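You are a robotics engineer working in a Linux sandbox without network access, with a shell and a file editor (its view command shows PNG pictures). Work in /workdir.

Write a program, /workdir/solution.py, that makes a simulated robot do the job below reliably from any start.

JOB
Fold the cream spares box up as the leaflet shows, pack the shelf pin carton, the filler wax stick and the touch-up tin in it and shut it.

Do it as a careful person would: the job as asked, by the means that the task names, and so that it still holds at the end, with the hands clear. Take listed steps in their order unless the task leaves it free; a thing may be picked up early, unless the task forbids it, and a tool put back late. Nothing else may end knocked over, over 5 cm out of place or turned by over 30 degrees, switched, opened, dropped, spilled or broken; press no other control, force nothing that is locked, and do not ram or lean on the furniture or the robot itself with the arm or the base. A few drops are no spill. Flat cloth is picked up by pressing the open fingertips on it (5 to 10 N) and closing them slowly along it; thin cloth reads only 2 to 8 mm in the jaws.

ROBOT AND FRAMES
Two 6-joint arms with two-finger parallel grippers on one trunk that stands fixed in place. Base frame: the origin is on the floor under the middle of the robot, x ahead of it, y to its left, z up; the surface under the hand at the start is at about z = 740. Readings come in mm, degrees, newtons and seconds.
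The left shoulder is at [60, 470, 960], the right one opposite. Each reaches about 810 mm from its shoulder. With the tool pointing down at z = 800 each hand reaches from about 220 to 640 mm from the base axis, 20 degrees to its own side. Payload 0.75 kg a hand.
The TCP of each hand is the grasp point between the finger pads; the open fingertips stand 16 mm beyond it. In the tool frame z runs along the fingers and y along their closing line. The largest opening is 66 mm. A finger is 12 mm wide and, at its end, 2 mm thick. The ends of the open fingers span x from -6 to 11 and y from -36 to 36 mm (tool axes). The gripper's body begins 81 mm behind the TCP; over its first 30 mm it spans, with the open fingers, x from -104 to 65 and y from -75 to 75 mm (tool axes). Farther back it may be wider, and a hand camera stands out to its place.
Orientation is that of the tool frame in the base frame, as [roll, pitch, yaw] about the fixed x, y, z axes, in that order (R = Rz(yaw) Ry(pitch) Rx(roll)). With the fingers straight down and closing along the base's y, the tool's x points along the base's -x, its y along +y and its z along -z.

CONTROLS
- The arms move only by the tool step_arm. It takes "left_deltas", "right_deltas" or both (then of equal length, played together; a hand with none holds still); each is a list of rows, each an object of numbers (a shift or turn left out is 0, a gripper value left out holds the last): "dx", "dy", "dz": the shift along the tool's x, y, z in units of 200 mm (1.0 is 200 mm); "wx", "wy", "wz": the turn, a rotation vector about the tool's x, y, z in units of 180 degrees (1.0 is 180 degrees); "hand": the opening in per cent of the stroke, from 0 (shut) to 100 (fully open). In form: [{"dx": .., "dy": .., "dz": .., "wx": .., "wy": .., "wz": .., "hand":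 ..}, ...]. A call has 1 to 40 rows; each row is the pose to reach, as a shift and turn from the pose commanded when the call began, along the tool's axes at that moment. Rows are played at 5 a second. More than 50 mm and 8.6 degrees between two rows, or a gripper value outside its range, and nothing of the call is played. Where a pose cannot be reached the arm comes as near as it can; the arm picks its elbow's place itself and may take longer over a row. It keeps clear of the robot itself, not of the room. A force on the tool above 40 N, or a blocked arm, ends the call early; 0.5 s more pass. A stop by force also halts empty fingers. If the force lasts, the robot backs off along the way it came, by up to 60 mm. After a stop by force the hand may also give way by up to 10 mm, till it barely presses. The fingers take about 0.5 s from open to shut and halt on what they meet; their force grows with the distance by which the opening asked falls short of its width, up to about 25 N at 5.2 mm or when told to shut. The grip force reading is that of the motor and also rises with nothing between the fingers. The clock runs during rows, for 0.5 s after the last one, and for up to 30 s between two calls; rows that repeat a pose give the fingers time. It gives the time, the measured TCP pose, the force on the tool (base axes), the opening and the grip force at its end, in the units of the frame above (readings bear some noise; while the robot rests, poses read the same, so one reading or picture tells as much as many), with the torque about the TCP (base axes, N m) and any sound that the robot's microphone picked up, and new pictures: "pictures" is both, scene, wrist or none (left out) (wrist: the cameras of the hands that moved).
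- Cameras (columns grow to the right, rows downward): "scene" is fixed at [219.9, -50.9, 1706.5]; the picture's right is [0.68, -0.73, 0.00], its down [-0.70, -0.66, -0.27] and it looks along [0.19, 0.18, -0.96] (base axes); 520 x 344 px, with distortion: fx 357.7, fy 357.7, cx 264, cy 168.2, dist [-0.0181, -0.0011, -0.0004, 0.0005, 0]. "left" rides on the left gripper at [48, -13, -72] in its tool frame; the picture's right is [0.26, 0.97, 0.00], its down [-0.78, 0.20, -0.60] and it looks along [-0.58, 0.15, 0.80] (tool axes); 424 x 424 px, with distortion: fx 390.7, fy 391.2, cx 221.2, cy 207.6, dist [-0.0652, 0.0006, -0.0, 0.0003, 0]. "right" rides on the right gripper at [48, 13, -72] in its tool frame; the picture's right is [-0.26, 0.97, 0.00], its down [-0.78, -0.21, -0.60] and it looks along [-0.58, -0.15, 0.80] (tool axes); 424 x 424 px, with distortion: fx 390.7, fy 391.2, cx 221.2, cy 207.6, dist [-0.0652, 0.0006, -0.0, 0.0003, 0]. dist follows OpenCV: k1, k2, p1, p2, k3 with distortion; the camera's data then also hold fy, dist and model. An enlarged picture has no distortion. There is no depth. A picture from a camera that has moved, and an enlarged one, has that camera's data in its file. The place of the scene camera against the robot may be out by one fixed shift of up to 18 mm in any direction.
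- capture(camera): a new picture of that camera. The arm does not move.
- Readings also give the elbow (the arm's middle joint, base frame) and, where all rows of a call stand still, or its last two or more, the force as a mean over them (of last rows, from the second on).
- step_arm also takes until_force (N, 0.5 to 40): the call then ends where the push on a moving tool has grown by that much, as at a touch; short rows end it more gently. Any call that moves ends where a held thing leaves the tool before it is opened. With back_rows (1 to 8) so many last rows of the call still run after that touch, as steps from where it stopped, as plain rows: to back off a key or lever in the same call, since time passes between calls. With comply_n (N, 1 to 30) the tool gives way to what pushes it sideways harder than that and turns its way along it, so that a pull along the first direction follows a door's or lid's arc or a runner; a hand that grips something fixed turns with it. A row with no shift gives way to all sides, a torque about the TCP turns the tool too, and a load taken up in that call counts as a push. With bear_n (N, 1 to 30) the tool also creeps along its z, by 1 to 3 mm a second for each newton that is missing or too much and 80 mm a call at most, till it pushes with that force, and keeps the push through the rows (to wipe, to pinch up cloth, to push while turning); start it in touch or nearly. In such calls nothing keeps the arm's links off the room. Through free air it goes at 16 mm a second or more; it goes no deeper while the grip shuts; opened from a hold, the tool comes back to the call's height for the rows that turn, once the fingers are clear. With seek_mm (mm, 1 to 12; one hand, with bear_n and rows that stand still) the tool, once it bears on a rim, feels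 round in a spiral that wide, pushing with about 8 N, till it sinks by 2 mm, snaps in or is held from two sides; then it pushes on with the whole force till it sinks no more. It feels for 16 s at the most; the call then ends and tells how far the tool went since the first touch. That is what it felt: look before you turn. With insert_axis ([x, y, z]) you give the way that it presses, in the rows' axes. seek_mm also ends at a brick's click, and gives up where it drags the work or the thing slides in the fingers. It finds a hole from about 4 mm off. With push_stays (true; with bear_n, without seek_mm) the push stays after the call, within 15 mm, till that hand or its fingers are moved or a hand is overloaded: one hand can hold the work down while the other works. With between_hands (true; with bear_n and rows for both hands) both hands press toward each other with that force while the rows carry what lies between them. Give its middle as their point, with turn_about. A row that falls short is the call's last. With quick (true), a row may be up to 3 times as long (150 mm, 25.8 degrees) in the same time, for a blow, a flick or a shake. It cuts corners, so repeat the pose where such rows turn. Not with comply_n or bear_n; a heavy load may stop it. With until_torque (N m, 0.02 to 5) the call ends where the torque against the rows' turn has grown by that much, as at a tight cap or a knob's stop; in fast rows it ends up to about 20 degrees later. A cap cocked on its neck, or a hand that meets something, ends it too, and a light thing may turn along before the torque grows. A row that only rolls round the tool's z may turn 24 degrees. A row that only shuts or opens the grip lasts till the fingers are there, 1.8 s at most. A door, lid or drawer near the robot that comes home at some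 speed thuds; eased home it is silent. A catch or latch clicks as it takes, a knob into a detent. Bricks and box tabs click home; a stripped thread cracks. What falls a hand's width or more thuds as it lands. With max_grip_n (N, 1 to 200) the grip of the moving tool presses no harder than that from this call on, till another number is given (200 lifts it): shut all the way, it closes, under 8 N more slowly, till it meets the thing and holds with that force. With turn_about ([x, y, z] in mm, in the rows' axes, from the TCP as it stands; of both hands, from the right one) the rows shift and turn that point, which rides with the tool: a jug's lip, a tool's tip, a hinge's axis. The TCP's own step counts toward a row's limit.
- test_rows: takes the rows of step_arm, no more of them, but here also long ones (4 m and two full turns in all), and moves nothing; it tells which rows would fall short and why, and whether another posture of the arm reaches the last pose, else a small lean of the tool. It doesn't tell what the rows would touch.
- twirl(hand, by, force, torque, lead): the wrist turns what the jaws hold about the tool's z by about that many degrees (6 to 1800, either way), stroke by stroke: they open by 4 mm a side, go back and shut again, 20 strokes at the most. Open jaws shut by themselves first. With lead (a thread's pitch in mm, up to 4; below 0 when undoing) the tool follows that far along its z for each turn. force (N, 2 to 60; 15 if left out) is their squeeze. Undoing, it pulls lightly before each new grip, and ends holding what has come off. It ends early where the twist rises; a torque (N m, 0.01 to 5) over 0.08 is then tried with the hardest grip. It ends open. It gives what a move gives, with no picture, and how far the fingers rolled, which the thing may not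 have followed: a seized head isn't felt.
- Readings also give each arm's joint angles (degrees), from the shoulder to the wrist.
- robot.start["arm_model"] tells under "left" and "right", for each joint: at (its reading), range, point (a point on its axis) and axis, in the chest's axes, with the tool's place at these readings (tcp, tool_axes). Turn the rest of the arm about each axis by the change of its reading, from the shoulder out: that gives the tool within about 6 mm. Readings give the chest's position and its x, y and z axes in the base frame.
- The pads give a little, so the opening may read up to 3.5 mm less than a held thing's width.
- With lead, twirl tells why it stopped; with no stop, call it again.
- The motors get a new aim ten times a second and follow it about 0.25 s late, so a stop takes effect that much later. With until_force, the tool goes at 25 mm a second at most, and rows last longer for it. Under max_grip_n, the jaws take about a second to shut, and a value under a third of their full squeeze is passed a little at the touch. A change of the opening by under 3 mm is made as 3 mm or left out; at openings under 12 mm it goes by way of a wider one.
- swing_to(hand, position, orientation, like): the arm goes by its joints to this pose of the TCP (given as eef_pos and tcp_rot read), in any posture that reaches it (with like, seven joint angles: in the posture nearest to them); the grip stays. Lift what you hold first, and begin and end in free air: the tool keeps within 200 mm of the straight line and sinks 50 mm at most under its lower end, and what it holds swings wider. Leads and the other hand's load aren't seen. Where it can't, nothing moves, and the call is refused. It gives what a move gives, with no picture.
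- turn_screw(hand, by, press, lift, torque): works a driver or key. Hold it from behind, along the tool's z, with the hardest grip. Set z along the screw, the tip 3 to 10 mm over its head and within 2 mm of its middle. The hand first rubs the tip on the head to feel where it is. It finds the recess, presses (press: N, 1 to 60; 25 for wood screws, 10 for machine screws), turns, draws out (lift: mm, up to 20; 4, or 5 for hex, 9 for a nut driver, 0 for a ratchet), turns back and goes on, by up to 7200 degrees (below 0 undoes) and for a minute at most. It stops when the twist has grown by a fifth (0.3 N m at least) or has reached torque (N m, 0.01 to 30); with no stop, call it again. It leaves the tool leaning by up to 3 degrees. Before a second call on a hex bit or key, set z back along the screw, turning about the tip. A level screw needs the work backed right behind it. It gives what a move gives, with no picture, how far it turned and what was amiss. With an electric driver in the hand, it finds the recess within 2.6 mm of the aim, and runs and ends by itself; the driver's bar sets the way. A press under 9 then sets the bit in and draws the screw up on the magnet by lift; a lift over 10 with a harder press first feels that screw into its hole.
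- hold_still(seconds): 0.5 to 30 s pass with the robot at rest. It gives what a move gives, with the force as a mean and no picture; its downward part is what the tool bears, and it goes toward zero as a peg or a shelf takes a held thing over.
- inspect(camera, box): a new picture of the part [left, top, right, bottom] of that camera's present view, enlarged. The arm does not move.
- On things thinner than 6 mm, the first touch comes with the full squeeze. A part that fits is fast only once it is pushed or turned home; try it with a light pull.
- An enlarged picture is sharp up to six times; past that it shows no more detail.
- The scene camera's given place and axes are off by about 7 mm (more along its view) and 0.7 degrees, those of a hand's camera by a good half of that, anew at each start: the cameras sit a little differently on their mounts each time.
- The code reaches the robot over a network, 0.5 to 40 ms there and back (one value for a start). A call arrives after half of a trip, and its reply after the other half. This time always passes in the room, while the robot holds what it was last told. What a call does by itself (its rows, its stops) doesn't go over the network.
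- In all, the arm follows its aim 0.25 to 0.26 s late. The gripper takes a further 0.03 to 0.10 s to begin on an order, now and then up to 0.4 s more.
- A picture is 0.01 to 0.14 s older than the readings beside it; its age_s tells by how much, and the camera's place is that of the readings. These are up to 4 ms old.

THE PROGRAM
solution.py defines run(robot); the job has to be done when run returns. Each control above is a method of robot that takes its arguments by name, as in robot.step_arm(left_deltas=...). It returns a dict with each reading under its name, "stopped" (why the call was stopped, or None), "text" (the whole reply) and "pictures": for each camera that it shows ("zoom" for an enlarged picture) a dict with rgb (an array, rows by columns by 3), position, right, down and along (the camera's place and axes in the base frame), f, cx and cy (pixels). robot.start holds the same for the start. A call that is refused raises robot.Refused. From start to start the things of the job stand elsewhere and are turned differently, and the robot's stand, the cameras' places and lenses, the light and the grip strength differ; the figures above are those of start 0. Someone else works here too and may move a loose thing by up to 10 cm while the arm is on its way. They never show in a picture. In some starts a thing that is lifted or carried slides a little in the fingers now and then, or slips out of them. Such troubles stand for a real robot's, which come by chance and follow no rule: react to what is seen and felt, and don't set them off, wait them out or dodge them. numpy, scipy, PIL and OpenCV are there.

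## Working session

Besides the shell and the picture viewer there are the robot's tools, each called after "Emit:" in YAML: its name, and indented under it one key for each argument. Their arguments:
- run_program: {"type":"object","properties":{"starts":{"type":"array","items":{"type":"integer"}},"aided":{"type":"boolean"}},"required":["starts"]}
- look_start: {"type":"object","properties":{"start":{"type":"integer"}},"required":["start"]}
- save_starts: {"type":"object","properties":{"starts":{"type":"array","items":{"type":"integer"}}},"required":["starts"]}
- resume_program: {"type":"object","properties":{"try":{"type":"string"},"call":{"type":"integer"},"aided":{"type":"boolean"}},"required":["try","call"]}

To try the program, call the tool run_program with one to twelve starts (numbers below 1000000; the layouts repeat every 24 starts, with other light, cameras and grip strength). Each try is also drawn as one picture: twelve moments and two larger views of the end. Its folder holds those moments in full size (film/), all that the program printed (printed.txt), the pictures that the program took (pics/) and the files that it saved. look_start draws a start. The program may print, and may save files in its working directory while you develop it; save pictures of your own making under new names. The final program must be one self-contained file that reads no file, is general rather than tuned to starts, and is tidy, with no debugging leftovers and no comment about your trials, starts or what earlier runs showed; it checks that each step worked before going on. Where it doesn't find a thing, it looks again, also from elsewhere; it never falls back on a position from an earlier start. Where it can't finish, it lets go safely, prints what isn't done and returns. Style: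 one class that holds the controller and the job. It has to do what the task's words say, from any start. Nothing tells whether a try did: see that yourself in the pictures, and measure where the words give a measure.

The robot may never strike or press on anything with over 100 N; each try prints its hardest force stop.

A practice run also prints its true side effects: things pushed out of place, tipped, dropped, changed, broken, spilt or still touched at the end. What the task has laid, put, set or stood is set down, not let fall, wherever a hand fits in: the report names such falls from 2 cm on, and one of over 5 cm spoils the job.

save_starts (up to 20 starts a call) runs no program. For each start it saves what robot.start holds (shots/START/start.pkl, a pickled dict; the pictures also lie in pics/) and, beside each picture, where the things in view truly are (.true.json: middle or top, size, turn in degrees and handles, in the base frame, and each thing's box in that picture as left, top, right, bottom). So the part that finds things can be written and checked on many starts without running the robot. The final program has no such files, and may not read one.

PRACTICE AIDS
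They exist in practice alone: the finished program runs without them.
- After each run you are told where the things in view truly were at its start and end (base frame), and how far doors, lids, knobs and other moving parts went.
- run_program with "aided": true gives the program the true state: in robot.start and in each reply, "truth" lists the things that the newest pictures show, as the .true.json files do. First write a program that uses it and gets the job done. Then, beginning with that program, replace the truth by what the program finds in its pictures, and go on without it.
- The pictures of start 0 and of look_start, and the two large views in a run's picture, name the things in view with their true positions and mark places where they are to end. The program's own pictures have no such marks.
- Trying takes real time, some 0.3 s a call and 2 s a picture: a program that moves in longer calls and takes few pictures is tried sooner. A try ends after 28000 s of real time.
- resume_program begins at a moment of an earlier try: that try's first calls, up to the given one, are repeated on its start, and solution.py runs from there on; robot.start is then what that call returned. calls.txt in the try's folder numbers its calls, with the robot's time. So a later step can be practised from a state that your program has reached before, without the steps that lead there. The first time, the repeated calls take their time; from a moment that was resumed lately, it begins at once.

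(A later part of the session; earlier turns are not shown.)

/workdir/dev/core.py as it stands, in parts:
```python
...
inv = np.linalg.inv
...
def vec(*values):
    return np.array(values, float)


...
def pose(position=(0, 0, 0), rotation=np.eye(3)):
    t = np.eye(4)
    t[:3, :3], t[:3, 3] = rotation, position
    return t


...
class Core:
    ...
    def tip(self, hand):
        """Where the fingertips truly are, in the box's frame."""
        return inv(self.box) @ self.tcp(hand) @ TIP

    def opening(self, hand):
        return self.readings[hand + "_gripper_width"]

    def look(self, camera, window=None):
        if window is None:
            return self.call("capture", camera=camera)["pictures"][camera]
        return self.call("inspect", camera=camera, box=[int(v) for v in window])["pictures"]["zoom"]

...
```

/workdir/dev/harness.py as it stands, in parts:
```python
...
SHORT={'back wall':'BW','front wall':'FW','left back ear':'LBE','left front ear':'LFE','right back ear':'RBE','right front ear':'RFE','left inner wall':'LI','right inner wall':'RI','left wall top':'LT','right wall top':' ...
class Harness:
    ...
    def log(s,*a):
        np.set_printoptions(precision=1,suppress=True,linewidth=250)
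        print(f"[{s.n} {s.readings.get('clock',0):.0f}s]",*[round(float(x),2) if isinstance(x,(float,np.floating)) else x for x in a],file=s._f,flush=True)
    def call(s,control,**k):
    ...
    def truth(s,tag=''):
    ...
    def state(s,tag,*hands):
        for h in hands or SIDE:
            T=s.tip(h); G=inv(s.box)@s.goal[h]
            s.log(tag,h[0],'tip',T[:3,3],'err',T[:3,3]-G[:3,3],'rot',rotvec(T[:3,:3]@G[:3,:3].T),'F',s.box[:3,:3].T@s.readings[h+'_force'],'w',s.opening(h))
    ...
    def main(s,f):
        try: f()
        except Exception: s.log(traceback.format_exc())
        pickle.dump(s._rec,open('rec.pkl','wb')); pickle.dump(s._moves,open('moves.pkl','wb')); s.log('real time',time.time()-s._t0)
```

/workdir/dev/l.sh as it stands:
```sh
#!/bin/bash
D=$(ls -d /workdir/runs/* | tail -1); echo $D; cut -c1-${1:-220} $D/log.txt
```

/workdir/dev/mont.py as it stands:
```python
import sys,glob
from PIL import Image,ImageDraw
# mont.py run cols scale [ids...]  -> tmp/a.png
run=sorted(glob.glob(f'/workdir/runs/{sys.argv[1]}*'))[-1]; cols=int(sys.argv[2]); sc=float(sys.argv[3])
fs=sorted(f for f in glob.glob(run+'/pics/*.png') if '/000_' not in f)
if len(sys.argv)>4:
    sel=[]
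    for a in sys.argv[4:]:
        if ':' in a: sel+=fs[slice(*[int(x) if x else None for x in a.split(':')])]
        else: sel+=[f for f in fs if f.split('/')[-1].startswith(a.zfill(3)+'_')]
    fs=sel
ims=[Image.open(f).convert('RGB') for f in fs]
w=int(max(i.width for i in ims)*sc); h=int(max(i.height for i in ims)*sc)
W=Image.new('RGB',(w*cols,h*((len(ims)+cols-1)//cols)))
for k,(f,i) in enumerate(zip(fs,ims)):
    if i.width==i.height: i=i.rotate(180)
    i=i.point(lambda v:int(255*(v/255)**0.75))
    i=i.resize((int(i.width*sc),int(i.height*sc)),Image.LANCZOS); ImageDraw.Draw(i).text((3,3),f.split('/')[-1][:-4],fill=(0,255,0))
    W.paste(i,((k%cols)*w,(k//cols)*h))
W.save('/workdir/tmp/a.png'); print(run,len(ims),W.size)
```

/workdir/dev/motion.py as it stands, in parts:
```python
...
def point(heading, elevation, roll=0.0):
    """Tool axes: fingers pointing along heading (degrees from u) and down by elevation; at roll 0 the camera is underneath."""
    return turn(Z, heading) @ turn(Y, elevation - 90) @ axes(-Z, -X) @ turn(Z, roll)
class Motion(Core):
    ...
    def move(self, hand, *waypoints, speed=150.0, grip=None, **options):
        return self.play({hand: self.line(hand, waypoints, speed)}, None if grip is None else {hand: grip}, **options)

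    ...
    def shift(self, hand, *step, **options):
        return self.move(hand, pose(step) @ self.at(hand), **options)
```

Emit:
resume_program:
  try: "007_start5"
  call: 31
  aided: true

```text
start 5: the program ran to its end; ended at 52 s after 22 calls; force stops 0; side effects: sp box is still touched; picture: runs/010_start5/film.png
truly, at the start (base frame, mm): cream spares box middle [311.0, 3.0, 741.0], turned -81.0 degrees; shelf pin carton middle [371.0, 315.0, 749.0], turned -5.0 degrees; cream spares box inside top [315.0, 3.0, 743.0], turned -81.0 degrees; filler wax stick middle [212.0, 380.0, 748.0], turned 9.0 degrees; touch-up tin middle [351.0, -403.0, 750.0], turned -131.0 degrees; cream spares box front wall middle [228.0, -10.0, 741.0], turned to 0.0 degrees (shut 90.0, open 0.0); cream spares box right front ear middle [246.0, -122.0, 741.0], turned to -0.0 degrees (shut 90.0, open 0.0); cream spares box right outer wall middle [330.0, -120.0, 741.0], turned to -0.0 degrees (shut 90.0, open 0.0); cream spares box right wall top middle [335.0, -153.0, 741.0], turned to 0.0 degrees (shut 90.0, open 0.0); cream spares box back wall middle [395.0, 15.0, 741.0], turned to -0.0 degrees (shut 90.0, open 0.0); cream spares box right back ear middle [410.0, -97.0, 741.0], turned to 0.0 degrees (shut 90.0, open 0.0); cream spares box left wall top middle [287.0, 159.0, 741.0], turned to 0.0 degrees (shut 90.0, open 0.0); cream spares box left inner wall middle [282.0, 192.0, 741.0], turned to 0.0 degrees (shut 90.0, open 0.0); cream spares box left outer wall middle [292.0, 125.0, 741.0], turned to -0.0 degrees (shut 90.0, open 0.0); cream spares box right inner wall middle [340.0, -186.0, 741.0], turned to 0.0 degrees (shut 90.0, open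 0.0); cream spares box left front ear middle [212.0, 102.0, 741.0], turned to -0.0 degrees (shut 90.0, open 0.0)
truly, at the end (base frame, mm): cream spares box middle [311.0, 3.0, 741.0], turned -81.0 degrees; shelf pin carton middle [371.0, 315.0, 749.0], turned -5.0 degrees; cream spares box inside top [315.0, 3.0, 743.0], turned -81.0 degrees; filler wax stick middle [212.0, 380.0, 748.0], turned 9.0 degrees; cream spares box left inner wall middle [282.0, 192.0, 742.0], turned to 0.0 degrees (shut 90.0, open 0.0); cream spares box left wall top middle [287.0, 159.0, 741.0], turned to 0.0 degrees (shut 90.0, open 0.0); cream spares box right outer wall middle [330.0, -120.0, 742.0], turned to 0.0 degrees (shut 90.0, open 0.0); cream spares box front wall middle [228.0, -10.0, 742.0], turned to 0.0 degrees (shut 90.0, open 0.0); cream spares box back wall middle [395.0, 15.0, 741.0], turned to -0.0 degrees (shut 90.0, open 0.0); cream spares box left outer wall middle [292.0, 125.0, 741.0], turned to -0.0 degrees (shut 90.0, open 0.0); cream spares box right front ear middle [246.0, -122.0, 742.0], turned to 0.0 degrees (shut 90.0, open 0.0); cream spares box right back ear middle [410.0, -97.0, 741.0], turned to 0.0 degrees (shut 90.0, open 0.0); cream spares box left back ear middle [376.0, 128.0, 742.0], turned to 0.0 degrees (shut 90.0, open 0.0); cream spares box left front ear middle [212.0, 102.0, 742.0], turned to 0.0 degrees (shut 90.0, open 0.0); cream spares box right inner wall middle [340.0, -186.0, 742.0], turned to -0.0 degrees (shut 90.0, open 0.0); cream spares box lid middle [477.0, 28.0, 742.0], turned to 0.0 degrees (shut 90.0, open 0.0)
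truly, parts that move: cream spares box front wall turns from 90 (shut) to 0 (open) degrees: 0 at the start, 0 to 0 on the way, 0 at the end; cream spares box right front ear turns from 90 (shut) to 0 (open) degrees: -0 at the start, -0 to -0 on the way, 0 at the end; cream spares box right outer wall turns from 90 (shut) to 0 (open) degrees: -0 at the start, -0 to -0 on the way, 0 at the end; cream spares box right wall top turns from 90 (shut) to 0 (open) degrees: 0 at the start, 0 to 0 on the way, -0 at the end; cream spares box back wall turns from 90 (shut) to 0 (open) degrees: -0 at the start, -0 to -0 on the way, -0 at the end; cream spares box right back ear turns from 90 (shut) to 0 (open) degrees: 0 at the start, 0 to 0 on the way, 0 at the end; cream spares box left wall top turns from 90 (shut) to 0 (open) degrees: 0 at the start, 0 to 0 on the way, 0 at the end; cream spares box left inner wall turns from 90 (shut) to 0 (open) degrees: 0 at the start, 0 to 0 on the way, 0 at the end
```

```bash
cd /workdir; dev/l.sh; python3 dev/mont.py 010 3 0.8 1:
```

```text
/workdir/runs/010_start5
[31 34s] resumed /workdir/runs/007_start5/ck_31_cal_34.4_336.pkl 34.4_336
[32 34s] TRUTH  LBE=0 LFE=-0 LI=0 LO=-0 LT=0 LW=0 RBE=0 RFE=-0 RI=0 RO=-0 RT=0 | box err [0. 0.] -0.0 tilt 0 z 741.0
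[35 38s] hold r tip [40.7 -0.4  4.2] err [ 0.7 -0.4 -0.8] rot [-0.1  0.1 -0.1] F [ 2.2 -2.  15.4] w 0.0
[36 41s] swing l tip [-233.     3.8   43.1] err [2.  3.8 3.1] rot [ 0.3 -0.6  0.4] F [-0.2  0.7  2.7] w 66.0
[37 43s] down l tip [-229.    -0.4    1.1] err [-1.  -0.4  0.1] rot [-0.1  0.2  0.1] F [-2.9 -0.7  3.6] w 0.0
[38 44s] CHECKPOINT held 38
[39 44s] in l tip [-227.6   -0.3    0.6] err [-1.6 -0.3 -0.4] rot [-0.2  0.2  0.3] F [-2.3 -2.2  4. ] w 0.0
[40 45s] in l tip [-225.4   -0.6    0.8] err [-1.4 -0.6 -0.2] rot [-0.1  0.2  0.2] F [-2.2 -1.5  3. ] w 0.0
[41 46s] in l tip [-223.     0.3    0.3] err [-1.   0.3 -0.7] rot [-0.   0.1  0.2] F [-2.9 -2.1  3.5] w 0.0
[42 47s] in l tip [-222.9    0.3    0.2] err [-2.9  0.3 -0.8] rot [-0.2  0.2  0.4] F [-8.3 -3.1 10. ] w 0.0
[43 47s] in l tip [-222.8    0.4    0.1] err [-4.8  0.4 -0.9] rot [-0.2  0.2  0.5] F [-13.8  -4.8  13.8] w 0.0
[44 48s] in l tip [-222.7    0.5    0.2] err [-6.7  0.5 -0.8] rot [-0.5  0.3  0.9] F [-14.9  -3.4  15. ] w 0.0
[45 48s] TRUTH  BW=0 FW=0 LBE=-0 LFE=-0 LI=0 LO=-0 LT=-0 RBE=0 RFE=0 RO=0 RT=-0 | box err [0.  0.1] 0.02 tilt 0 z 741.0
[46 49s] up l tip [-218.2   -2.3    4.7] err [-2.5 -2.3 -1.3] rot [-0.4  0.2  0.1] F [-0.2  0.3 -5.1] w 0.0
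[47 49s] TRUTH  BW=0 FW=0 LBE=0 LFE=0 LI=0 LO=-0 LT=0 RBE=0 RFE=0 RO=0 RT=-0 | box err [0.  0.1] 0.02 tilt 0 z 741.0
[48 50s] up l tip [-216.8   -0.7   10.4] err [-1.4 -0.7 -0.6] rot [-0.2  0.   0.1] F [ 0.2  1.1 -5.1] w 0.0
[49 50s] TRUTH  BW=-0 FW=0 LBE=0 LFE=0 LI=0 LO=-0 LT=0 RBE=0 RFE=0 RO=0 RT=-0 | box err [0.  0.1] 0.02 tilt 0 z 741.0
[50 51s] up l tip [-216.1   -0.3   15.3] err [-1.  -0.3 -0.7] rot [-0.1 -0.1  0.1] F [ 0.3  1.9 -5.8] w 0.0
[51 51s] TRUTH  BW=-0 FW=0 LBE=0 LFE=0 LI=0 LO=-0 LT=0 RBE=0 RFE=0 RO=0 RT=-0 | box err [0.  0.1] 0.02 tilt 0 z 741.0
[52 52s] up l tip [-215.6    0.1   20.1] err [-0.8  0.1 -0.9] rot [-0.1 -0.   0.1] F [ 0.6  2.6 -5.7] w 0.0
[53 52s] TRUTH  BW=-0 FW=0 LBE=0 LFE=0 LI=0 LO=-0 LT=0 RBE=0 RFE=0 RO=0 RT=-0 | box err [0.  0.1] 0.02 tilt 0 z 741.0
[53 52s] real time 36.89
/workdir/runs/010_start5 5 (1017, 678)
```

View /workdir/tmp/a.png

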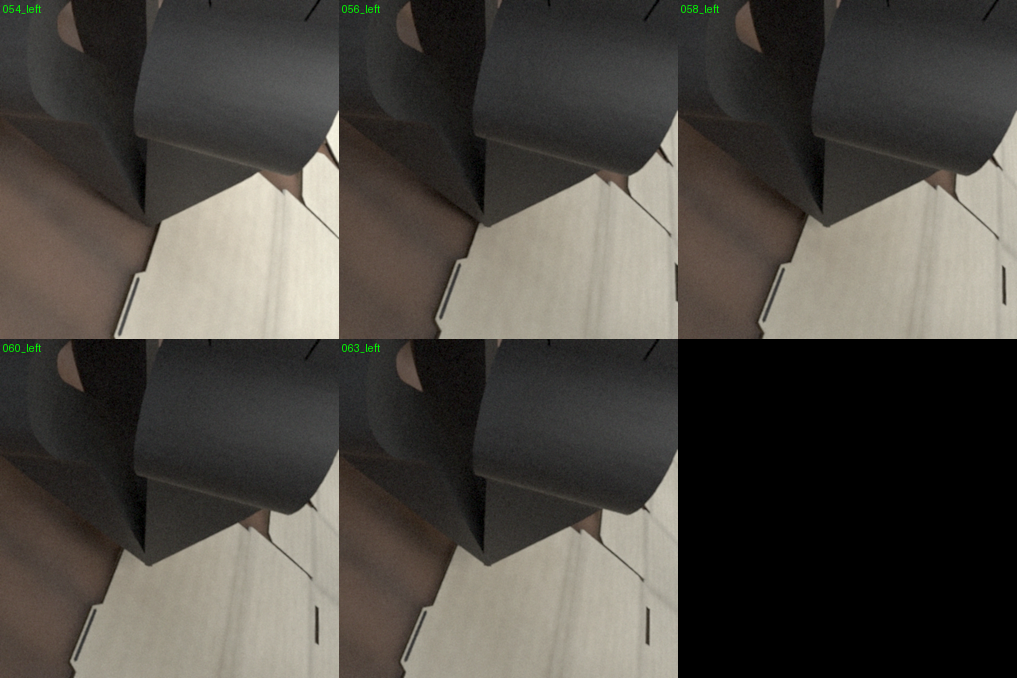

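```bash
cd /workdir; cat > solution.py <<'E'
import sys; sys.path.insert(0,'/workdir/dev')
from harness import *
from motion import *
class J(Harness,Motion):
    def go(s):
        h='left'
        for el,w in ((50,20),(70,20),(85,20)):
            R=point(0,el,-90); F=pose((0,-w/2,0))
            s.shift(h,-2,0,8,grip=w)
            s.move(h,pose((-228,0,8),R)@F); s.move(h,pose((-227,0,.5),R)@F,speed=20)
            def st(t): s.log(t,(s.tip(h)@inv(F))[:3,3],s.box[:3,:3].T@s.readings[h+'_force'],s.opening(h))
            st('down')
            s.move(h,pose((-220,0,0),R)@F,speed=15); st('in')
            s.move(h,pose((-217.5,0,0.5),R)@F,speed=15); st('in')
            for i in range(3):
                s.shift(h,0.3*i,0,4,speed=15); st('up'); s.look(h); a=s.truth()
            s.shift(h,-15,0,0)
def run(robot):
    j=J(robot); j.main(j.go)
E
```

```text
(no output)
```

Emit:
resume_program:
  try: "010_start5"
  call: 38
  aided: true

```text
start 5: the program ran to its end; ended at 49 s after 5 calls; force stops 1, the hardest at 45 N; side effects: sp box is still touched; picture: runs/011_start5/film.png
truly, at the start (base frame, mm): cream spares box middle [311.0, 3.0, 741.0], turned -81.0 degrees; shelf pin carton middle [371.0, 315.0, 749.0], turned -5.0 degrees; cream spares box inside top [315.0, 3.0, 743.0], turned -81.0 degrees; filler wax stick middle [212.0, 380.0, 748.0], turned 9.0 degrees; touch-up tin middle [351.0, -403.0, 750.0], turned -131.0 degrees; cream spares box front wall middle [228.0, -10.0, 741.0], turned to 0.0 degrees (shut 90.0, open 0.0); cream spares box right front ear middle [246.0, -122.0, 741.0], turned to -0.0 degrees (shut 90.0, open 0.0); cream spares box right outer wall middle [330.0, -120.0, 741.0], turned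 to -0.0 degrees (shut 90.0, open 0.0); cream spares box right wall top middle [335.0, -153.0, 741.0], turned to 0.0 degrees (shut 90.0, open 0.0); cream spares box back wall middle [395.0, 15.0, 741.0], turned to -0.0 degrees (shut 90.0, open 0.0); cream spares box right back ear middle [410.0, -97.0, 741.0], turned to 0.0 degrees (shut 90.0, open 0.0); cream spares box left wall top middle [287.0, 159.0, 741.0], turned to 0.0 degrees (shut 90.0, open 0.0); cream spares box left inner wall middle [282.0, 192.0, 741.0], turned to 0.0 degrees (shut 90.0, open 0.0); cream spares box left outer wall middle [292.0, 125.0, 741.0], turned to -0.0 degrees (shut 90.0, open 0.0); cream spares box right inner wall middle [340.0, -186.0, 741.0], turned to 0.0 degrees (shut 90.0, open 0.0); cream spares box left front ear middle [212.0, 102.0, 741.0], turned to -0.0 degrees (shut 90.0, open 0.0)
truly, at the end (base frame, mm): cream spares box middle [311.0, 3.0, 741.0], turned -81.0 degrees; shelf pin carton middle [371.0, 315.0, 749.0], turned -5.0 degrees; cream spares box inside top [315.0, 3.0, 743.0], turned -81.0 degrees; filler wax stick middle [212.0, 380.0, 748.0], turned 9.0 degrees; cream spares box left inner wall middle [282.0, 192.0, 742.0], turned to -0.0 degrees (shut 90.0, open 0.0); cream spares box left wall top middle [287.0, 159.0, 742.0], turned to -0.0 degrees (shut 90.0, open 0.0); cream spares box right outer wall middle [330.0, -120.0, 742.0], turned to 0.0 degrees (shut 90.0, open 0.0); cream spares box front wall middle [228.0, -10.0, 742.0], turned to 0.0 degrees (shut 90.0, open 0.0); cream spares box back wall middle [395.0, 15.0, 741.0], turned to 0.0 degrees (shut 90.0, open 0.0); cream spares box left outer wall middle [292.0, 125.0, 742.0], turned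 to 0.0 degrees (shut 90.0, open 0.0); cream spares box right front ear middle [246.0, -122.0, 742.0], turned to 0.0 degrees (shut 90.0, open 0.0); cream spares box right back ear middle [410.0, -97.0, 742.0], turned to 0.0 degrees (shut 90.0, open 0.0); cream spares box left back ear middle [376.0, 128.0, 742.0], turned to 0.0 degrees (shut 90.0, open 0.0); cream spares box left front ear middle [212.0, 103.0, 742.0], turned to 0.0 degrees (shut 90.0, open 0.0); cream spares box right inner wall middle [340.0, -186.0, 742.0], turned to -0.0 degrees (shut 90.0, open 0.0); cream spares box lid middle [477.0, 28.0, 742.0], turned to 0.0 degrees (shut 90.0, open 0.0)
truly, parts that move: cream spares box front wall turns from 90 (shut) to 0 (open) degrees: 0 at the start, 0 to 0 on the way, 0 at the end; cream spares box right front ear turns from 90 (shut) to 0 (open) degrees: -0 at the start, -0 to -0 on the way, 0 at the end; cream spares box right outer wall turns from 90 (shut) to 0 (open) degrees: -0 at the start, -0 to -0 on the way, 0 at the end; cream spares box right wall top turns from 90 (shut) to 0 (open) degrees: 0 at the start, 0 to 0 on the way, -0 at the end; cream spares box back wall turns from 90 (shut) to 0 (open) degrees: -0 at the start, -0 to -0 on the way, 0 at the end; cream spares box right back ear turns from 90 (shut) to 0 (open) degrees: 0 at the start, 0 to 0 on the way, 0 at the end; cream spares box left wall top turns from 90 (shut) to 0 (open) degrees: 0 at the start, 0 to 0 on the way, -0 at the end; cream spares box left inner wall turns from 90 (shut) to 0 (open) degrees: 0 at the start, 0 to 0 on the way, -0 at the end
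```

```bash
cd /workdir; dev/l.sh | sed 's/ [A-Z]*=-\?0\b//g'; python3 dev/mont.py 011 3 0.7
```

```text
/workdir/runs/011_start5
[38 44s] resumed /workdir/runs/010_start5/ck_38_held_43.7_276.pkl 43.7_276
[41 46s] down [-228.2   -0.2    1. ] [-5.1 -1.7  9.5] 20.0
[42 47s] in [-228.     0.1    0.8] [-19.4  -9.1  23.7] 19.7
[43 49s] STOPPED stopped in row 1 (left hand): the force on the tool passed its limit at 45 N (the readings are from after the stop); the commanded pose is now the measured one
[43 49s]   text: ['stops so far: 1, the hardest at 45 N', 'stopped in row 1 (left hand): the force on the tool passed its limit at 45 N (the readings are from after the stop); the commanded pose is now the measured one']
[43 49s] Traceback (most recent call last):
  File "/workdir/dev/harness.py", line 54, in main
    try: f()
         ~^^
  File "solution.py", line 14, in go
    s.move(h,pose((-217.5,0,0.5),R)@F,speed=15); st('in')
    ~~~~~~^^^^^^^^^^^^^^^^^^^^^^^^^^^^^^^^^^^^^
  File "/workdir/dev/motion.py", line 50, in move
    return self.play({hand: self.line(hand, waypoints, speed)}, None if grip is None else {hand: grip}, **options)
           ~~~~~~~~~^^^^^^^^^^^^^^^^^^^^^^^^^^^^^^^^^^^^^^^^^^^^^^^^^^^^^^^^^^^^^^^^^^^^^^^^^^^^^^^^^^^^^^^^^^^^^^
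  File "/workdir/dev/harness.py", line 34, in play
    r=super().play(*a,**k); s._moves.append(dict(n=s.n,aim=dict(s.aim),goal=dict(s.goal),drag=dict(s.drag),offset=dict(s.offset),tag=getattr(s,'tag',None),read={a:b for a,b in s.readings.items() if a not in('pictures','t
  File "/workdir/dev/motion.py", line 35, in play
    raise Failed("stopped")
core.Failed: stopped

[43 49s] real time 12.6Traceback (most recent call last):
  File "/workdir/dev/mont.py", line 13, in <module>
    w=int(max(i.width for i in ims)*sc); h=int(max(i.height for i in ims)*sc)
          ~~~^^^^^^^^^^^^^^^^^^^^^^
ValueError: max() iterable argument is empty
```

```bash
cd /workdir; cat > solution.py <<'E'
import sys; sys.path.insert(0,'/workdir/dev')
from harness import *
from motion import *
class J(Harness,Motion):
    def go(s):
        h='left'
        for el,w in ((80,20),(65,20),(50,20),(80,0)):
            R=point(0,el,-90); F=pose((0,-w/2,0)); z=0.8+1.5*np.cos(np.radians(el))
            s.shift(h,-2,0,8,grip=w)
            s.move(h,pose((-230,0,8),R)@F); s.move(h,pose((-225,0,z+.5),R)@F,speed=15)
            def st(t): s.log(el,w,t,(s.tip(h)@inv(F))[:3,3],s.box[:3,:3].T@s.readings[h+'_force'],s.opening(h))
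            st('down')
            s.move(h,pose((-219.5-(w==0)*1.5,0,z),R)@F,speed=10); st('in')
            s.push[h]=s.box[:3,0]*3; s.shift(h,0,0,0); st('push')
            for i in range(2):
                s.shift(h,0.5*i,0,5,speed=15); st('up'); s.look(h); a=s.truth()
            s.push[h]=0*X
            s.shift(h,-15,0,0); s.look(h); a=s.truth()
def run(robot):
    j=J(robot); j.main(j.go)
E
```

```text
(no output)
```

Emit:
resume_program:
  try: "010_start5"
  call: 38
  aided: true

```text
start 5: the program ran to its end; ended at 76 s after 44 calls; force stops 0; side effects: sp box is still touched; picture: runs/012_start5/film.png
truly, at the start (base frame, mm): cream spares box middle [311.0, 3.0, 741.0], turned -81.0 degrees; shelf pin carton middle [371.0, 315.0, 749.0], turned -5.0 degrees; cream spares box inside top [315.0, 3.0, 743.0], turned -81.0 degrees; filler wax stick middle [212.0, 380.0, 748.0], turned 9.0 degrees; touch-up tin middle [351.0, -403.0, 750.0], turned -131.0 degrees; cream spares box front wall middle [228.0, -10.0, 741.0], turned to 0.0 degrees (shut 90.0, open 0.0); cream spares box right front ear middle [246.0, -122.0, 741.0], turned to -0.0 degrees (shut 90.0, open 0.0); cream spares box right outer wall middle [330.0, -120.0, 741.0], turned to -0.0 degrees (shut 90.0, open 0.0); cream spares box right wall top middle [335.0, -153.0, 741.0], turned to 0.0 degrees (shut 90.0, open 0.0); cream spares box back wall middle [395.0, 15.0, 741.0], turned to -0.0 degrees (shut 90.0, open 0.0); cream spares box right back ear middle [410.0, -97.0, 741.0], turned to 0.0 degrees (shut 90.0, open 0.0); cream spares box left wall top middle [287.0, 159.0, 741.0], turned to 0.0 degrees (shut 90.0, open 0.0); cream spares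 box left inner wall middle [282.0, 192.0, 741.0], turned to 0.0 degrees (shut 90.0, open 0.0); cream spares box left outer wall middle [292.0, 125.0, 741.0], turned to -0.0 degrees (shut 90.0, open 0.0); cream spares box right inner wall middle [340.0, -186.0, 741.0], turned to 0.0 degrees (shut 90.0, open 0.0); cream spares box left front ear middle [212.0, 102.0, 741.0], turned to -0.0 degrees (shut 90.0, open 0.0)
truly, at the end (base frame, mm): cream spares box middle [312.0, 2.0, 741.0], turned -82.0 degrees; shelf pin carton middle [371.0, 315.0, 749.0], turned -5.0 degrees; cream spares box inside top [316.0, 3.0, 743.0], turned -82.0 degrees; filler wax stick middle [212.0, 380.0, 748.0], turned 9.0 degrees; cream spares box left inner wall middle [284.0, 191.0, 743.0], turned to 1.0 degrees (shut 90.0, open 0.0); cream spares box left wall top middle [289.0, 158.0, 742.0], turned to 0.9 degrees (shut 90.0, open 0.0); cream spares box right outer wall middle [330.0, -120.0, 742.0], turned to 0.0 degrees (shut 90.0, open 0.0); cream spares box front wall middle [228.0, -10.0, 742.0], turned to 0.0 degrees (shut 90.0, open 0.0); cream spares box back wall middle [395.0, 15.0, 741.0], turned to -0.0 degrees (shut 90.0, open 0.0); cream spares box right front ear middle [246.0, -122.0, 742.0], turned to 0.0 degrees (shut 90.0, open 0.0); cream spares box right back ear middle [410.0, -98.0, 742.0], turned to 0.0 degrees (shut 90.0, open 0.0); cream spares box left outer wall middle [293.0, 125.0, 742.0], turned to 0.2 degrees (shut 90.0, open 0.0); cream spares box left back ear middle [377.0, 127.0, 742.0], turned to 0.0 degrees (shut 90.0, open 0.0); cream spares box right inner wall middle [340.0, -187.0, 742.0], turned to -0.0 degrees (shut 90.0, open 0.0);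 cream spares box left front ear middle [213.0, 103.0, 742.0], turned to 0.0 degrees (shut 90.0, open 0.0); cream spares box lid middle [477.0, 27.0, 742.0], turned to 0.0 degrees (shut 90.0, open 0.0)
truly, parts that move: cream spares box front wall turns from 90 (shut) to 0 (open) degrees: 0 at the start, 0 to 0 on the way, 0 at the end; cream spares box right front ear turns from 90 (shut) to 0 (open) degrees: -0 at the start, -0 to -0 on the way, 0 at the end; cream spares box right outer wall turns from 90 (shut) to 0 (open) degrees: -0 at the start, -0 to -0 on the way, 0 at the end; cream spares box right wall top turns from 90 (shut) to 0 (open) degrees: 0 at the start, 0 to 0 on the way, 0 at the end; cream spares box back wall turns from 90 (shut) to 0 (open) degrees: -0 at the start, -0 to -0 on the way, -0 at the end; cream spares box right back ear turns from 90 (shut) to 0 (open) degrees: 0 at the start, 0 to 0 on the way, 0 at the end; cream spares box left wall top turns from 90 (shut) to 0 (open) degrees: 0 at the start, 0 to 3.2 on the way, 0.9 at the end; cream spares box left inner wall turns from 90 (shut) to 0 (open) degrees: 0 at the start, 0 to 3.1 on the way, 1 at the end
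```

```bash
cd /workdir; dev/l.sh | sed 's/ [A-Z]*=-\?0\b//g'; python3 dev/mont.py 012 6 0.6
```

```text
/workdir/runs/012_start5
[38 44s] resumed /workdir/runs/010_start5/ck_38_held_43.7_276.pkl 43.7_276
[41 47s] 80 20 down [-225.4    0.3    1.3] [-3.  -1.7  3.2] 20.0
[42 48s] 80 20 in [-220.6    0.3    0.1] [-4.5 -1.8  1.8] 20.0
[43 49s] 80 20 push [-219.6    0.     0.2] [-5.7 -2.   3.1] 20.4
[44 50s] 80 20 up [-219.4    0.2    5.2] [-2.   0.  -4.2] 20.6
[45 50s] TRUTH  LO=2 | box err [0.1 0.1] 0.02 tilt 0 z 741.0
[46 51s] 80 20 up [-219.1    0.1    9.8] [-2.   0.  -5.5] 20.5
[47 51s] TRUTH  LI=1 LO=3 LT=2 | box err [0.1 0.2] 0.11 tilt 0 z 741.0
[49 52s] TRUTH  LI=1 LT=1 | box err [0.1 0.1] -0.01 tilt 0 z 741.0
[52 55s] 65 20 down [-225.9    0.4    1.7] [-2.8 -1.   3.1] 20.0
[53 56s] 65 20 in [-220.6    0.     0.9] [-2.6 -0.5  3.5] 20.0
[54 57s] 65 20 push [-218.    -0.3    1. ] [-4.  -0.7  3.5] 20.6
[55 58s] 65 20 up [-218.2   -1.1    5.7] [-0.3  2.2 -4.3] 20.6
[56 58s] TRUTH  LI=1 LO=2 LT=1 | box err [0.5 0.3] -0.25 tilt 0 z 741.0
[57 59s] 65 20 up [-217.4   -0.7   10.9] [-1.3  2.1 -4.9] 20.5
[58 59s] TRUTH  LI=2 LO=4 LT=3 | box err [0.5 0.3] -0.25 tilt 0 z 741.0
[60 60s] TRUTH  LI=1 LT=1 | box err [0.4 0.4] -0.23 tilt 0 z 741.0
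[63 63s] 50 20 down [-226.1   -0.8    1.9] [-1.7 -1.3  3.9] 20.0
[64 64s] 50 20 in [-220.9   -0.6    1.2] [-2.9 -1.2  1.8] 20.0
[65 65s] 50 20 push [-218.9   -0.7    1.5] [-3.2 -0.9  2.8] 20.2
[66 66s] 50 20 up [-218.    -0.7    6.8] [ 0.2  3.1 -6.1] 20.2
[67 66s] TRUTH  LI=1 LO=3 LT=1 | box err [0.6 0.5] -0.25 tilt 0 z 741.0
[68 67s] 50 20 up [-217.1   -0.5   12.2] [ 0.3  2.1 -5.7] 20.2
[69 67s] TRUTH  LI=2 LO=5 LT=2 | box err [0.6 0.5] -0.25 tilt 0 z 741.0
[71 68s] TRUTH  LI=1 LT=1 | box err [0.4 0.4] -0.23 tilt 0 z 741.0
[74 72s] 80 0 down [-225.4    0.2    1.1] [-2.8 -1.1  3.1] 0.0
[75 73s] 80 0 in [-221.8   -0.3    0.1] [-3.8 -1.4  0.7] 0.0
[76 73s] 80 0 push [-220.9   -0.     0.5] [-5.6 -0.6  3.9] 0.0
[77 74s] 80 0 up [-220.7    0.1    4.9] [-2.8  1.6 -4.9] 0.0
[78 74s] TRUTH  LI=3 LT=3 | box err [0.6 0.5] -0.25 tilt 0 z 741.0
[79 75s] 80 0 up [-220.     0.5   10.6] [-2.3  0.3 -4.1] 0.0
[80 75s] TRUTH  LI=3 LO=3 LT=3 | box err [0.6 0.5] -0.25 tilt 0 z 741.0
[82 76s] TRUTH  LI=1 LT=1 | box err [0.4 0.4] -0.23 tilt 0 z 741.0
[82 76s] real time 68.03
/workdir/runs/012_start5 12 (1524, 508)
```

```bash
cd /workdir
cat > solution.py <<'E'
import sys; sys.path.insert(0,'/workdir/dev')
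from harness import *
from motion import *
def D(a): return vec(np.cos(np.radians(a)),0,-np.sin(np.radians(a)))
class J(Harness,Motion):
    def go(s):
        h='left'; w=25; F=pose((0,-w/2,0))
        for name,hinge,L,seq in (('LBE',vec(-90,80,1.4),50.3,(45,90,90,120,150,170)),):
            def P(th,d,off=0):
                e=np.clip(th,60,125)
                return pose(hinge-L*D(th)+(1.4+off)*D(th+90)+d*D(max(e,th)),point(0,e,-90))@F
            s.shift(h,0,0,20,grip=w)
            s.move(h,pose((-10,0,20))@P(0,0),pose((-10,0,8))@P(0,0)); s.move(h,pose((-5,0,2))@P(0,0),pose((3,0,1.5))@P(0,0),speed=10)
            a=0
            for k,tgt in enumerate(seq):
                if k: s.move(h,P(a,-10,8),P(a,8,8),speed=60)
                s.move(h,*[P(t,min(8,1+t/5)) for t in np.arange(a+5,tgt,5)],P(tgt,8),speed=60); s.look(h); s.log('at',tgt,s.truth().get(name)); s.state('',h)
                if k==2: s.call('hold_still',seconds=10)
                s.move(h,P(tgt,8,8),P(tgt-10,-15,8),pose((0,0,20))@P(tgt-20,-15,8),speed=40); s.look(h); a=s.truth().get(name); s.log('released',a)
                s.call('hold_still',seconds=10); s.look(h); a=s.truth().get(name); s.log('later',a)
def run(robot):
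    j=J(robot); j.main(j.go)
E
```

```text
(no output)
```

Emit:
resume_program:
  try: "010_start5"
  call: 38
  aided: true

```text
start 5: the program ran to its end; ended at 65 s after 10 calls; force stops 1, the hardest at 49 N; side effects: sp box is still touched; picture: runs/013_start5/film.png
truly, at the start (base frame, mm): cream spares box middle [311.0, 3.0, 741.0], turned -81.0 degrees; shelf pin carton middle [371.0, 315.0, 749.0], turned -5.0 degrees; cream spares box inside top [315.0, 3.0, 743.0], turned -81.0 degrees; filler wax stick middle [212.0, 380.0, 748.0], turned 9.0 degrees; touch-up tin middle [351.0, -403.0, 750.0], turned -131.0 degrees; cream spares box front wall middle [228.0, -10.0, 741.0], turned to 0.0 degrees (shut 90.0, open 0.0); cream spares box right front ear middle [246.0, -122.0, 741.0], turned to -0.0 degrees (shut 90.0, open 0.0); cream spares box right outer wall middle [330.0, -120.0, 741.0], turned to -0.0 degrees (shut 90.0, open 0.0); cream spares box right wall top middle [335.0, -153.0, 741.0], turned to 0.0 degrees (shut 90.0, open 0.0); cream spares box back wall middle [395.0, 15.0, 741.0], turned to -0.0 degrees (shut 90.0, open 0.0); cream spares box right back ear middle [410.0, -97.0, 741.0], turned to 0.0 degrees (shut 90.0, open 0.0); cream spares box left wall top middle [287.0, 159.0, 741.0], turned to 0.0 degrees (shut 90.0, open 0.0); cream spares box left inner wall middle [282.0, 192.0, 741.0], turned to 0.0 degrees (shut 90.0, open 0.0); cream spares box left outer wall middle [292.0, 125.0, 741.0], turned to -0.0 degrees (shut 90.0, open 0.0); cream spares box right inner wall middle [340.0, -186.0, 741.0], turned to 0.0 degrees (shut 90.0, open 0.0); cream spares box left front ear middle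 [212.0, 102.0, 741.0], turned to -0.0 degrees (shut 90.0, open 0.0)
truly, at the end (base frame, mm): cream spares box middle [311.0, 3.0, 741.0], turned -81.0 degrees; shelf pin carton middle [371.0, 315.0, 749.0], turned -5.0 degrees; cream spares box inside top [315.0, 3.0, 743.0], turned -81.0 degrees; filler wax stick middle [212.0, 380.0, 748.0], turned 9.0 degrees; cream spares box left back ear middle [376.0, 128.0, 742.0], turned to 0.1 degrees (shut 90.0, open 0.0); cream spares box right outer wall middle [330.0, -120.0, 742.0], turned to 0.0 degrees (shut 90.0, open 0.0); cream spares box left wall top middle [287.0, 159.0, 742.0], turned to -0.0 degrees (shut 90.0, open 0.0); cream spares box left outer wall middle [293.0, 125.0, 742.0], turned to 0.0 degrees (shut 90.0, open 0.0); cream spares box front wall middle [228.0, -10.0, 742.0], turned to 0.0 degrees (shut 90.0, open 0.0); cream spares box left lid wing middle [461.0, 131.0, 742.0], turned to 0.0 degrees (shut 90.0, open 0.0); cream spares box left inner wall middle [282.0, 192.0, 742.0], turned to -0.0 degrees (shut 90.0, open 0.0); cream spares box back wall middle [395.0, 15.0, 742.0], turned to 0.0 degrees (shut 90.0, open 0.0); cream spares box right front ear middle [246.0, -122.0, 742.0], turned to 0.0 degrees (shut 90.0, open 0.0); cream spares box right back ear middle [410.0, -97.0, 742.0], turned to 0.0 degrees (shut 90.0, open 0.0); cream spares box right inner wall middle [340.0, -186.0, 742.0], turned to -0.0 degrees (shut 90.0, open 0.0); cream spares box lid middle [477.0, 28.0, 742.0], turned to -0.0 degrees (shut 90.0, open 0.0)
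truly, parts that move: cream spares box front wall turns from 90 (shut) to 0 (open) degrees: 0 at the start, 0 to 0 on the way, 0 at the end; cream spares box right front ear turns from 90 (shut) to 0 (open) degrees: -0 at the start, -0 to -0 on the way, 0 at the end; cream spares box right outer wall turns from 90 (shut) to 0 (open) degrees: -0 at the start, -0 to -0 on the way, 0 at the end; cream spares box right wall top turns from 90 (shut) to 0 (open) degrees: 0 at the start, 0 to 0 on the way, 0 at the end; cream spares box back wall turns from 90 (shut) to 0 (open) degrees: -0 at the start, -0 to -0 on the way, 0 at the end; cream spares box right back ear turns from 90 (shut) to 0 (open) degrees: 0 at the start, 0 to 0 on the way, 0 at the end; cream spares box left wall top turns from 90 (shut) to 0 (open) degrees: 0 at the start, 0 to 0 on the way, -0 at the end; cream spares box left inner wall turns from 90 (shut) to 0 (open) degrees: 0 at the start, 0 to 0 on the way, -0 at the end
```

```bash
cd /workdir; dev/l.sh | sed 's/ [A-Z]*=-\?0\b//g' | grep -v TRUTH; python3 dev/mont.py 013 6 0.6
```

```text
/workdir/runs/013_start5
[38 44s] resumed /workdir/runs/010_start5/ck_38_held_43.7_276.pkl 43.7_276
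[43 51s] at 45 0.1
[43 51s]  l tip [-112.2   80.4   34.9] err [-0.5  0.4 -0.4] rot [-0.1  0.  -0.1] F [ 0.2  1.3 -4.3] w 25.0
[45 52s] released 0.1
[47 63s] later 0.1
[48 65s] STOPPED stopped in row 6 (left hand): the force on the tool passed its limit at 49 N (the readings are from after the stop); the commanded pose is now the measured one
[48 65s]   text: ['stops so far: 1, the hardest at 49 N', 'stopped in row 6 (left hand): the force on the tool passed its limit at 49 N (the readings are from after the stop); the commanded pose is now the measured one']
[48 65s] Traceback (most recent call last):
  File "/workdir/dev/harness.py", line 54, in main
    try: f()
         ~^^
  File "solution.py", line 16, in go
    if k: s.move(h,P(a,-10,8),P(a,8,8),speed=60)
          ~~~~~~^^^^^^^^^^^^^^^^^^^^^^^^^^^^^^^^
  File "/workdir/dev/motion.py", line 50, in move
    return self.play({hand: self.line(hand, waypoints, speed)}, None if grip is None else {hand: grip}, **options)
           ~~~~~~~~~^^^^^^^^^^^^^^^^^^^^^^^^^^^^^^^^^^^^^^^^^^^^^^^^^^^^^^^^^^^^^^^^^^^^^^^^^^^^^^^^^^^^^^^^^^^^^^
  File "/workdir/dev/harness.py", line 34, in play
    r=super().play(*a,**k); s._moves.append(dict(n=s.n,aim=dict(s.aim),goal=dict(s.goal),drag=dict(s.drag),offset=dict(s.offset),tag=getattr(s,'tag',None),read={a:b for a,b in s.readings.items() if a not in('pictures','t
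  File "/workdir/dev/motion.py", line 35, in play
    raise Failed("stopped")
core.Failed: stopped

[48 65s] real time 38.54
/workdir/runs/013_start5 3 (1524, 254)
```

```bash
cd /workdir; cat >> dev/motion.py <<'E'

    def pry(self, hand, edge, inward, rotation, opening, depth=3.0):
        """Slides the outer fingertip along the table under a flat flap's edge; returns the finger's offset."""
        finger = pose((0, np.sign(rotation[:, 1] @ inward) * opening / 2, 0))
        level = 0.5 + 1.5 * abs(rotation[2, 1]) + 5.1 * abs(rotation[2, 0])

        def place(along, height):
            return pose(edge + along * inward + height * Z, rotation) @ finger

        def error(along):
            return self.tip(hand)[:3, 3] - place(along, level)[:3, 3]

        self.move(hand, place(-14, 25), place(-12, 8), grip=opening)
        self.move(hand, place(-7, level + 1.5), place(-4, level + 0.5), speed=12)
        self.log("pry", error(-4))
        bias = np.clip(error(-4)[2] - 0.5, -1.5, 2.5)
        late = np.clip(-error(-4) @ inward, -2, 2)
        for along in (0, depth):
            self.move(hand, place(along + late, level - bias), speed=10)
            self.log("pry", error(along), self.box[:3, :3].T @ self.readings[hand + "_force"])
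        return finger
E
python3 - <<'E'
s=open('solution.py').read()
a=s.index("            s.move(h,pose((-10,0,20))"); b=s.index("            a=0")
s=s[:a]+"            s.pry(h,vec(hinge[0]-L,hinge[1],0),X,point(0,60,-90),w)\n"+s[b:]
s=s.replace("P(t,min(8,1+t/5))","P(t,min(8,4+t/5))").replace("np.arange(a+5,tgt,5)","np.arange(a+10,tgt,5)").replace("s.log('released',a)","s.log('released',a); assert a>5")
open('solution.py','w').write(s)
E
```

```text
(no output)
```

Emit:
resume_program:
  try: "010_start5"
  call: 38
  aided: true

```text
start 5: the program ran to its end; ended at 54 s after 9 calls; force stops 0; side effects: sp box is still touched; picture: runs/014_start5/film.png
truly, at the start (base frame, mm): cream spares box middle [311.0, 3.0, 741.0], turned -81.0 degrees; shelf pin carton middle [371.0, 315.0, 749.0], turned -5.0 degrees; cream spares box inside top [315.0, 3.0, 743.0], turned -81.0 degrees; filler wax stick middle [212.0, 380.0, 748.0], turned 9.0 degrees; touch-up tin middle [351.0, -403.0, 750.0], turned -131.0 degrees; cream spares box front wall middle [228.0, -10.0, 741.0], turned to 0.0 degrees (shut 90.0, open 0.0); cream spares box right front ear middle [246.0, -122.0, 741.0], turned to -0.0 degrees (shut 90.0, open 0.0); cream spares box right outer wall middle [330.0, -120.0, 741.0], turned to -0.0 degrees (shut 90.0, open 0.0); cream spares box right wall top middle [335.0, -153.0, 741.0], turned to 0.0 degrees (shut 90.0, open 0.0); cream spares box back wall middle [395.0, 15.0, 741.0], turned to -0.0 degrees (shut 90.0, open 0.0); cream spares box right back ear middle [410.0, -97.0, 741.0], turned to 0.0 degrees (shut 90.0, open 0.0); cream spares box left wall top middle [287.0, 159.0, 741.0], turned to 0.0 degrees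 (shut 90.0, open 0.0); cream spares box left inner wall middle [282.0, 192.0, 741.0], turned to 0.0 degrees (shut 90.0, open 0.0); cream spares box left outer wall middle [292.0, 125.0, 741.0], turned to -0.0 degrees (shut 90.0, open 0.0); cream spares box right inner wall middle [340.0, -186.0, 741.0], turned to 0.0 degrees (shut 90.0, open 0.0); cream spares box left front ear middle [212.0, 102.0, 741.0], turned to -0.0 degrees (shut 90.0, open 0.0)
truly, at the end (base frame, mm): cream spares box middle [311.0, 3.0, 741.0], turned -81.0 degrees; shelf pin carton middle [371.0, 315.0, 749.0], turned -5.0 degrees; cream spares box inside top [315.0, 3.0, 743.0], turned -81.0 degrees; filler wax stick middle [212.0, 380.0, 748.0], turned 9.0 degrees; cream spares box left back ear middle [376.0, 128.0, 741.0], turned to -0.0 degrees (shut 90.0, open 0.0); cream spares box right outer wall middle [330.0, -120.0, 741.0], turned to 0.0 degrees (shut 90.0, open 0.0); cream spares box front wall middle [228.0, -10.0, 741.0], turned to 0.0 degrees (shut 90.0, open 0.0); cream spares box back wall middle [395.0, 15.0, 741.0], turned to 0.0 degrees (shut 90.0, open 0.0); cream spares box left wall top middle [287.0, 159.0, 741.0], turned to -0.0 degrees (shut 90.0, open 0.0); cream spares box left outer wall middle [292.0, 125.0, 741.0], turned to -0.0 degrees (shut 90.0, open 0.0); cream spares box right front ear middle [246.0, -122.0, 741.0], turned to 0.0 degrees (shut 90.0, open 0.0); cream spares box right back ear middle [410.0, -97.0, 741.0], turned to 0.0 degrees (shut 90.0, open 0.0); cream spares box left lid wing middle [461.0, 131.0, 741.0], turned to -0.0 degrees (shut 90.0, open 0.0); cream spares box left inner wall middle [282.0, 192.0, 741.0], turned to -0.0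 degrees (shut 90.0, open 0.0); cream spares box right inner wall middle [340.0, -186.0, 741.0], turned to -0.0 degrees (shut 90.0, open 0.0); cream spares box left front ear middle [212.0, 102.0, 742.0], turned to 0.0 degrees (shut 90.0, open 0.0)
truly, parts that move: cream spares box front wall turns from 90 (shut) to 0 (open) degrees: 0 at the start, 0 to 0 on the way, 0 at the end; cream spares box right front ear turns from 90 (shut) to 0 (open) degrees: -0 at the start, -0 to -0 on the way, 0 at the end; cream spares box right outer wall turns from 90 (shut) to 0 (open) degrees: -0 at the start, -0 to -0 on the way, 0 at the end; cream spares box right wall top turns from 90 (shut) to 0 (open) degrees: 0 at the start, 0 to 0 on the way, 0 at the end; cream spares box back wall turns from 90 (shut) to 0 (open) degrees: -0 at the start, -0 to -0 on the way, 0 at the end; cream spares box right back ear turns from 90 (shut) to 0 (open) degrees: 0 at the start, 0 to 0 on the way, 0 at the end; cream spares box left wall top turns from 90 (shut) to 0 (open) degrees: 0 at the start, 0 to 0 on the way, -0 at the end; cream spares box left inner wall turns from 90 (shut) to 0 (open) degrees: 0 at the start, 0 to 0 on the way, -0 at the end
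```

```bash
cd /workdir; dev/l.sh | sed 's/ [A-Z]*=-\?0\b//g' | grep -v -E "TRUTH|^ "; python3 dev/mont.py 014 6 0.6
```

```text
/workdir/runs/014_start5
[38 44s] resumed /workdir/runs/010_start5/ck_38_held_43.7_276.pkl 43.7_276
[41 48s] pry [-1.3  0.8 -0.3]
[42 49s] pry [ 0.1  1.2 -0.3] [-4.5 -3.2  2.1]
[43 50s] pry [-2.1  1.7 -0.7] [-7.4 -4.8  4.6]
[45 52s] at 45 -0.0
[45 52s]  l tip [-112.7   80.3   34.9] err [-1.   0.3 -0.4] rot [-0.1  0.1  0. ] F [-1.2  0.1 -4. ] w 25.0
[47 54s] released -0.0
[47 54s] Traceback (most recent call last):
AssertionError

[47 54s] real time 22.14
/workdir/runs/014_start5 2 (1524, 254)
```

```bash
cd /workdir; cat > solution.py <<'E'
import sys; sys.path.insert(0,'/workdir/dev')
from harness import *
from motion import *
def D(a): return vec(np.cos(np.radians(a)),0,-np.sin(np.radians(a)))
class J(Harness,Motion):
    def go(s):
        h='left'; w=25
        s.shift(h,0,0,20,grip=w); first=True
        for el,f,sp in ((80,0,15),(80,4,15),(60,0,15),(60,4,15),(45,0,15),(45,4,15)):
            F=s.pry(h,vec(-140.3,80,0),X,point(0,el,-90),w,depth=1.5)
            if first: s.look(h); first=False
            def st(t):
                a={SHORT[x['name'][17:]]:x['now'] for x in s._truth if 'now' in x}
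                s.log(el,f,t,(s.tip(h)@inv(F))[:3,3],s.box[:3,:3].T@s.readings[h+'_force'],s.opening(h),'edge h',a['LBE']*.878+a.get('BW',0)*.45)
            s.push[h]=s.box[:3,0]*f; s.shift(h,0,0,0); st('push')
            for i in range(3):
                s.shift(h,0.1*i,0,2,speed=sp); st('up')
            s.call('hold_still',seconds=2); st('held')
            s.push[h]=0*X
            s.shift(h,-15,0,3); st('off')
def run(robot):
    j=J(robot); j.main(j.go)
E
```

```text
(no output)
```

Emit:
resume_program:
  try: "010_start5"
  call: 38
  aided: true

```text
start 5: the program ran to its end; ended at 111 s after 62 calls; force stops 0; side effects: sp box is still touched; picture: runs/015_start5/film.png
truly, at the start (base frame, mm): cream spares box middle [311.0, 3.0, 741.0], turned -81.0 degrees; shelf pin carton middle [371.0, 315.0, 749.0], turned -5.0 degrees; cream spares box inside top [315.0, 3.0, 743.0], turned -81.0 degrees; filler wax stick middle [212.0, 380.0, 748.0], turned 9.0 degrees; touch-up tin middle [351.0, -403.0, 750.0], turned -131.0 degrees; cream spares box front wall middle [228.0, -10.0, 741.0], turned to 0.0 degrees (shut 90.0, open 0.0); cream spares box right front ear middle [246.0, -122.0, 741.0], turned to -0.0 degrees (shut 90.0, open 0.0); cream spares box right outer wall middle [330.0, -120.0, 741.0], turned to -0.0 degrees (shut 90.0, open 0.0); cream spares box right wall top middle [335.0, -153.0, 741.0], turned to 0.0 degrees (shut 90.0, open 0.0); cream spares box back wall middle [395.0, 15.0, 741.0], turned to -0.0 degrees (shut 90.0, open 0.0); cream spares box right back ear middle [410.0, -97.0, 741.0], turned to 0.0 degrees (shut 90.0, open 0.0); cream spares box left wall top middle [287.0, 159.0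, 741.0], turned to 0.0 degrees (shut 90.0, open 0.0); cream spares box left inner wall middle [282.0, 192.0, 741.0], turned to 0.0 degrees (shut 90.0, open 0.0); cream spares box left outer wall middle [292.0, 125.0, 741.0], turned to -0.0 degrees (shut 90.0, open 0.0); cream spares box right inner wall middle [340.0, -186.0, 741.0], turned to 0.0 degrees (shut 90.0, open 0.0); cream spares box left front ear middle [212.0, 102.0, 741.0], turned to -0.0 degrees (shut 90.0, open 0.0)
truly, at the end (base frame, mm): cream spares box middle [312.0, 2.0, 741.0], turned -82.0 degrees; shelf pin carton middle [371.0, 315.0, 749.0], turned -5.0 degrees; cream spares box inside top [316.0, 3.0, 743.0], turned -82.0 degrees; filler wax stick middle [212.0, 380.0, 748.0], turned 9.0 degrees; cream spares box left back ear middle [378.0, 126.0, 742.0], turned to -0.0 degrees (shut 90.0, open 0.0); cream spares box right outer wall middle [329.0, -121.0, 742.0], turned to 0.0 degrees (shut 90.0, open 0.0); cream spares box left wall top middle [290.0, 158.0, 741.0], turned to 0.0 degrees (shut 90.0, open 0.0); cream spares box left outer wall middle [295.0, 125.0, 741.0], turned to -0.0 degrees (shut 90.0, open 0.0); cream spares box front wall middle [229.0, -10.0, 742.0], turned to 0.0 degrees (shut 90.0, open 0.0); cream spares box left inner wall middle [285.0, 191.0, 742.0], turned to 0.0 degrees (shut 90.0, open 0.0); cream spares box back wall middle [396.0, 14.0, 742.0], turned to 0.0 degrees (shut 90.0, open 0.0); cream spares box left lid wing middle [463.0, 129.0, 742.0], turned to 0.0 degrees (shut 90.0, open 0.0); cream spares box right front ear middle [246.0, -122.0, 742.0], turned to 0.0 degrees (shut 90.0, open 0.0); cream spares box right back ear middle [410.0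, -99.0, 742.0], turned to 0.0 degrees (shut 90.0, open 0.0); cream spares box right inner wall middle [339.0, -187.0, 742.0], turned to -0.0 degrees (shut 90.0, open 0.0); cream spares box left front ear middle [214.0, 103.0, 742.0], turned to 0.0 degrees (shut 90.0, open 0.0)
truly, parts that move: cream spares box front wall turns from 90 (shut) to 0 (open) degrees: 0 at the start, 0 to 0 on the way, 0 at the end; cream spares box right front ear turns from 90 (shut) to 0 (open) degrees: -0 at the start, -0 to -0 on the way, 0 at the end; cream spares box right outer wall turns from 90 (shut) to 0 (open) degrees: -0 at the start, -0 to -0 on the way, 0 at the end; cream spares box right wall top turns from 90 (shut) to 0 (open) degrees: 0 at the start, 0 to 0 on the way, 0 at the end; cream spares box back wall turns from 90 (shut) to 0 (open) degrees: -0 at the start, -0 to -0 on the way, 0 at the end; cream spares box right back ear turns from 90 (shut) to 0 (open) degrees: 0 at the start, 0 to 0 on the way, 0 at the end; cream spares box left wall top turns from 90 (shut) to 0 (open) degrees: 0 at the start, 0 to 0 on the way, 0 at the end; cream spares box left inner wall turns from 90 (shut) to 0 (open) degrees: 0 at the start, 0 to 0 on the way, 0 at the end
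```

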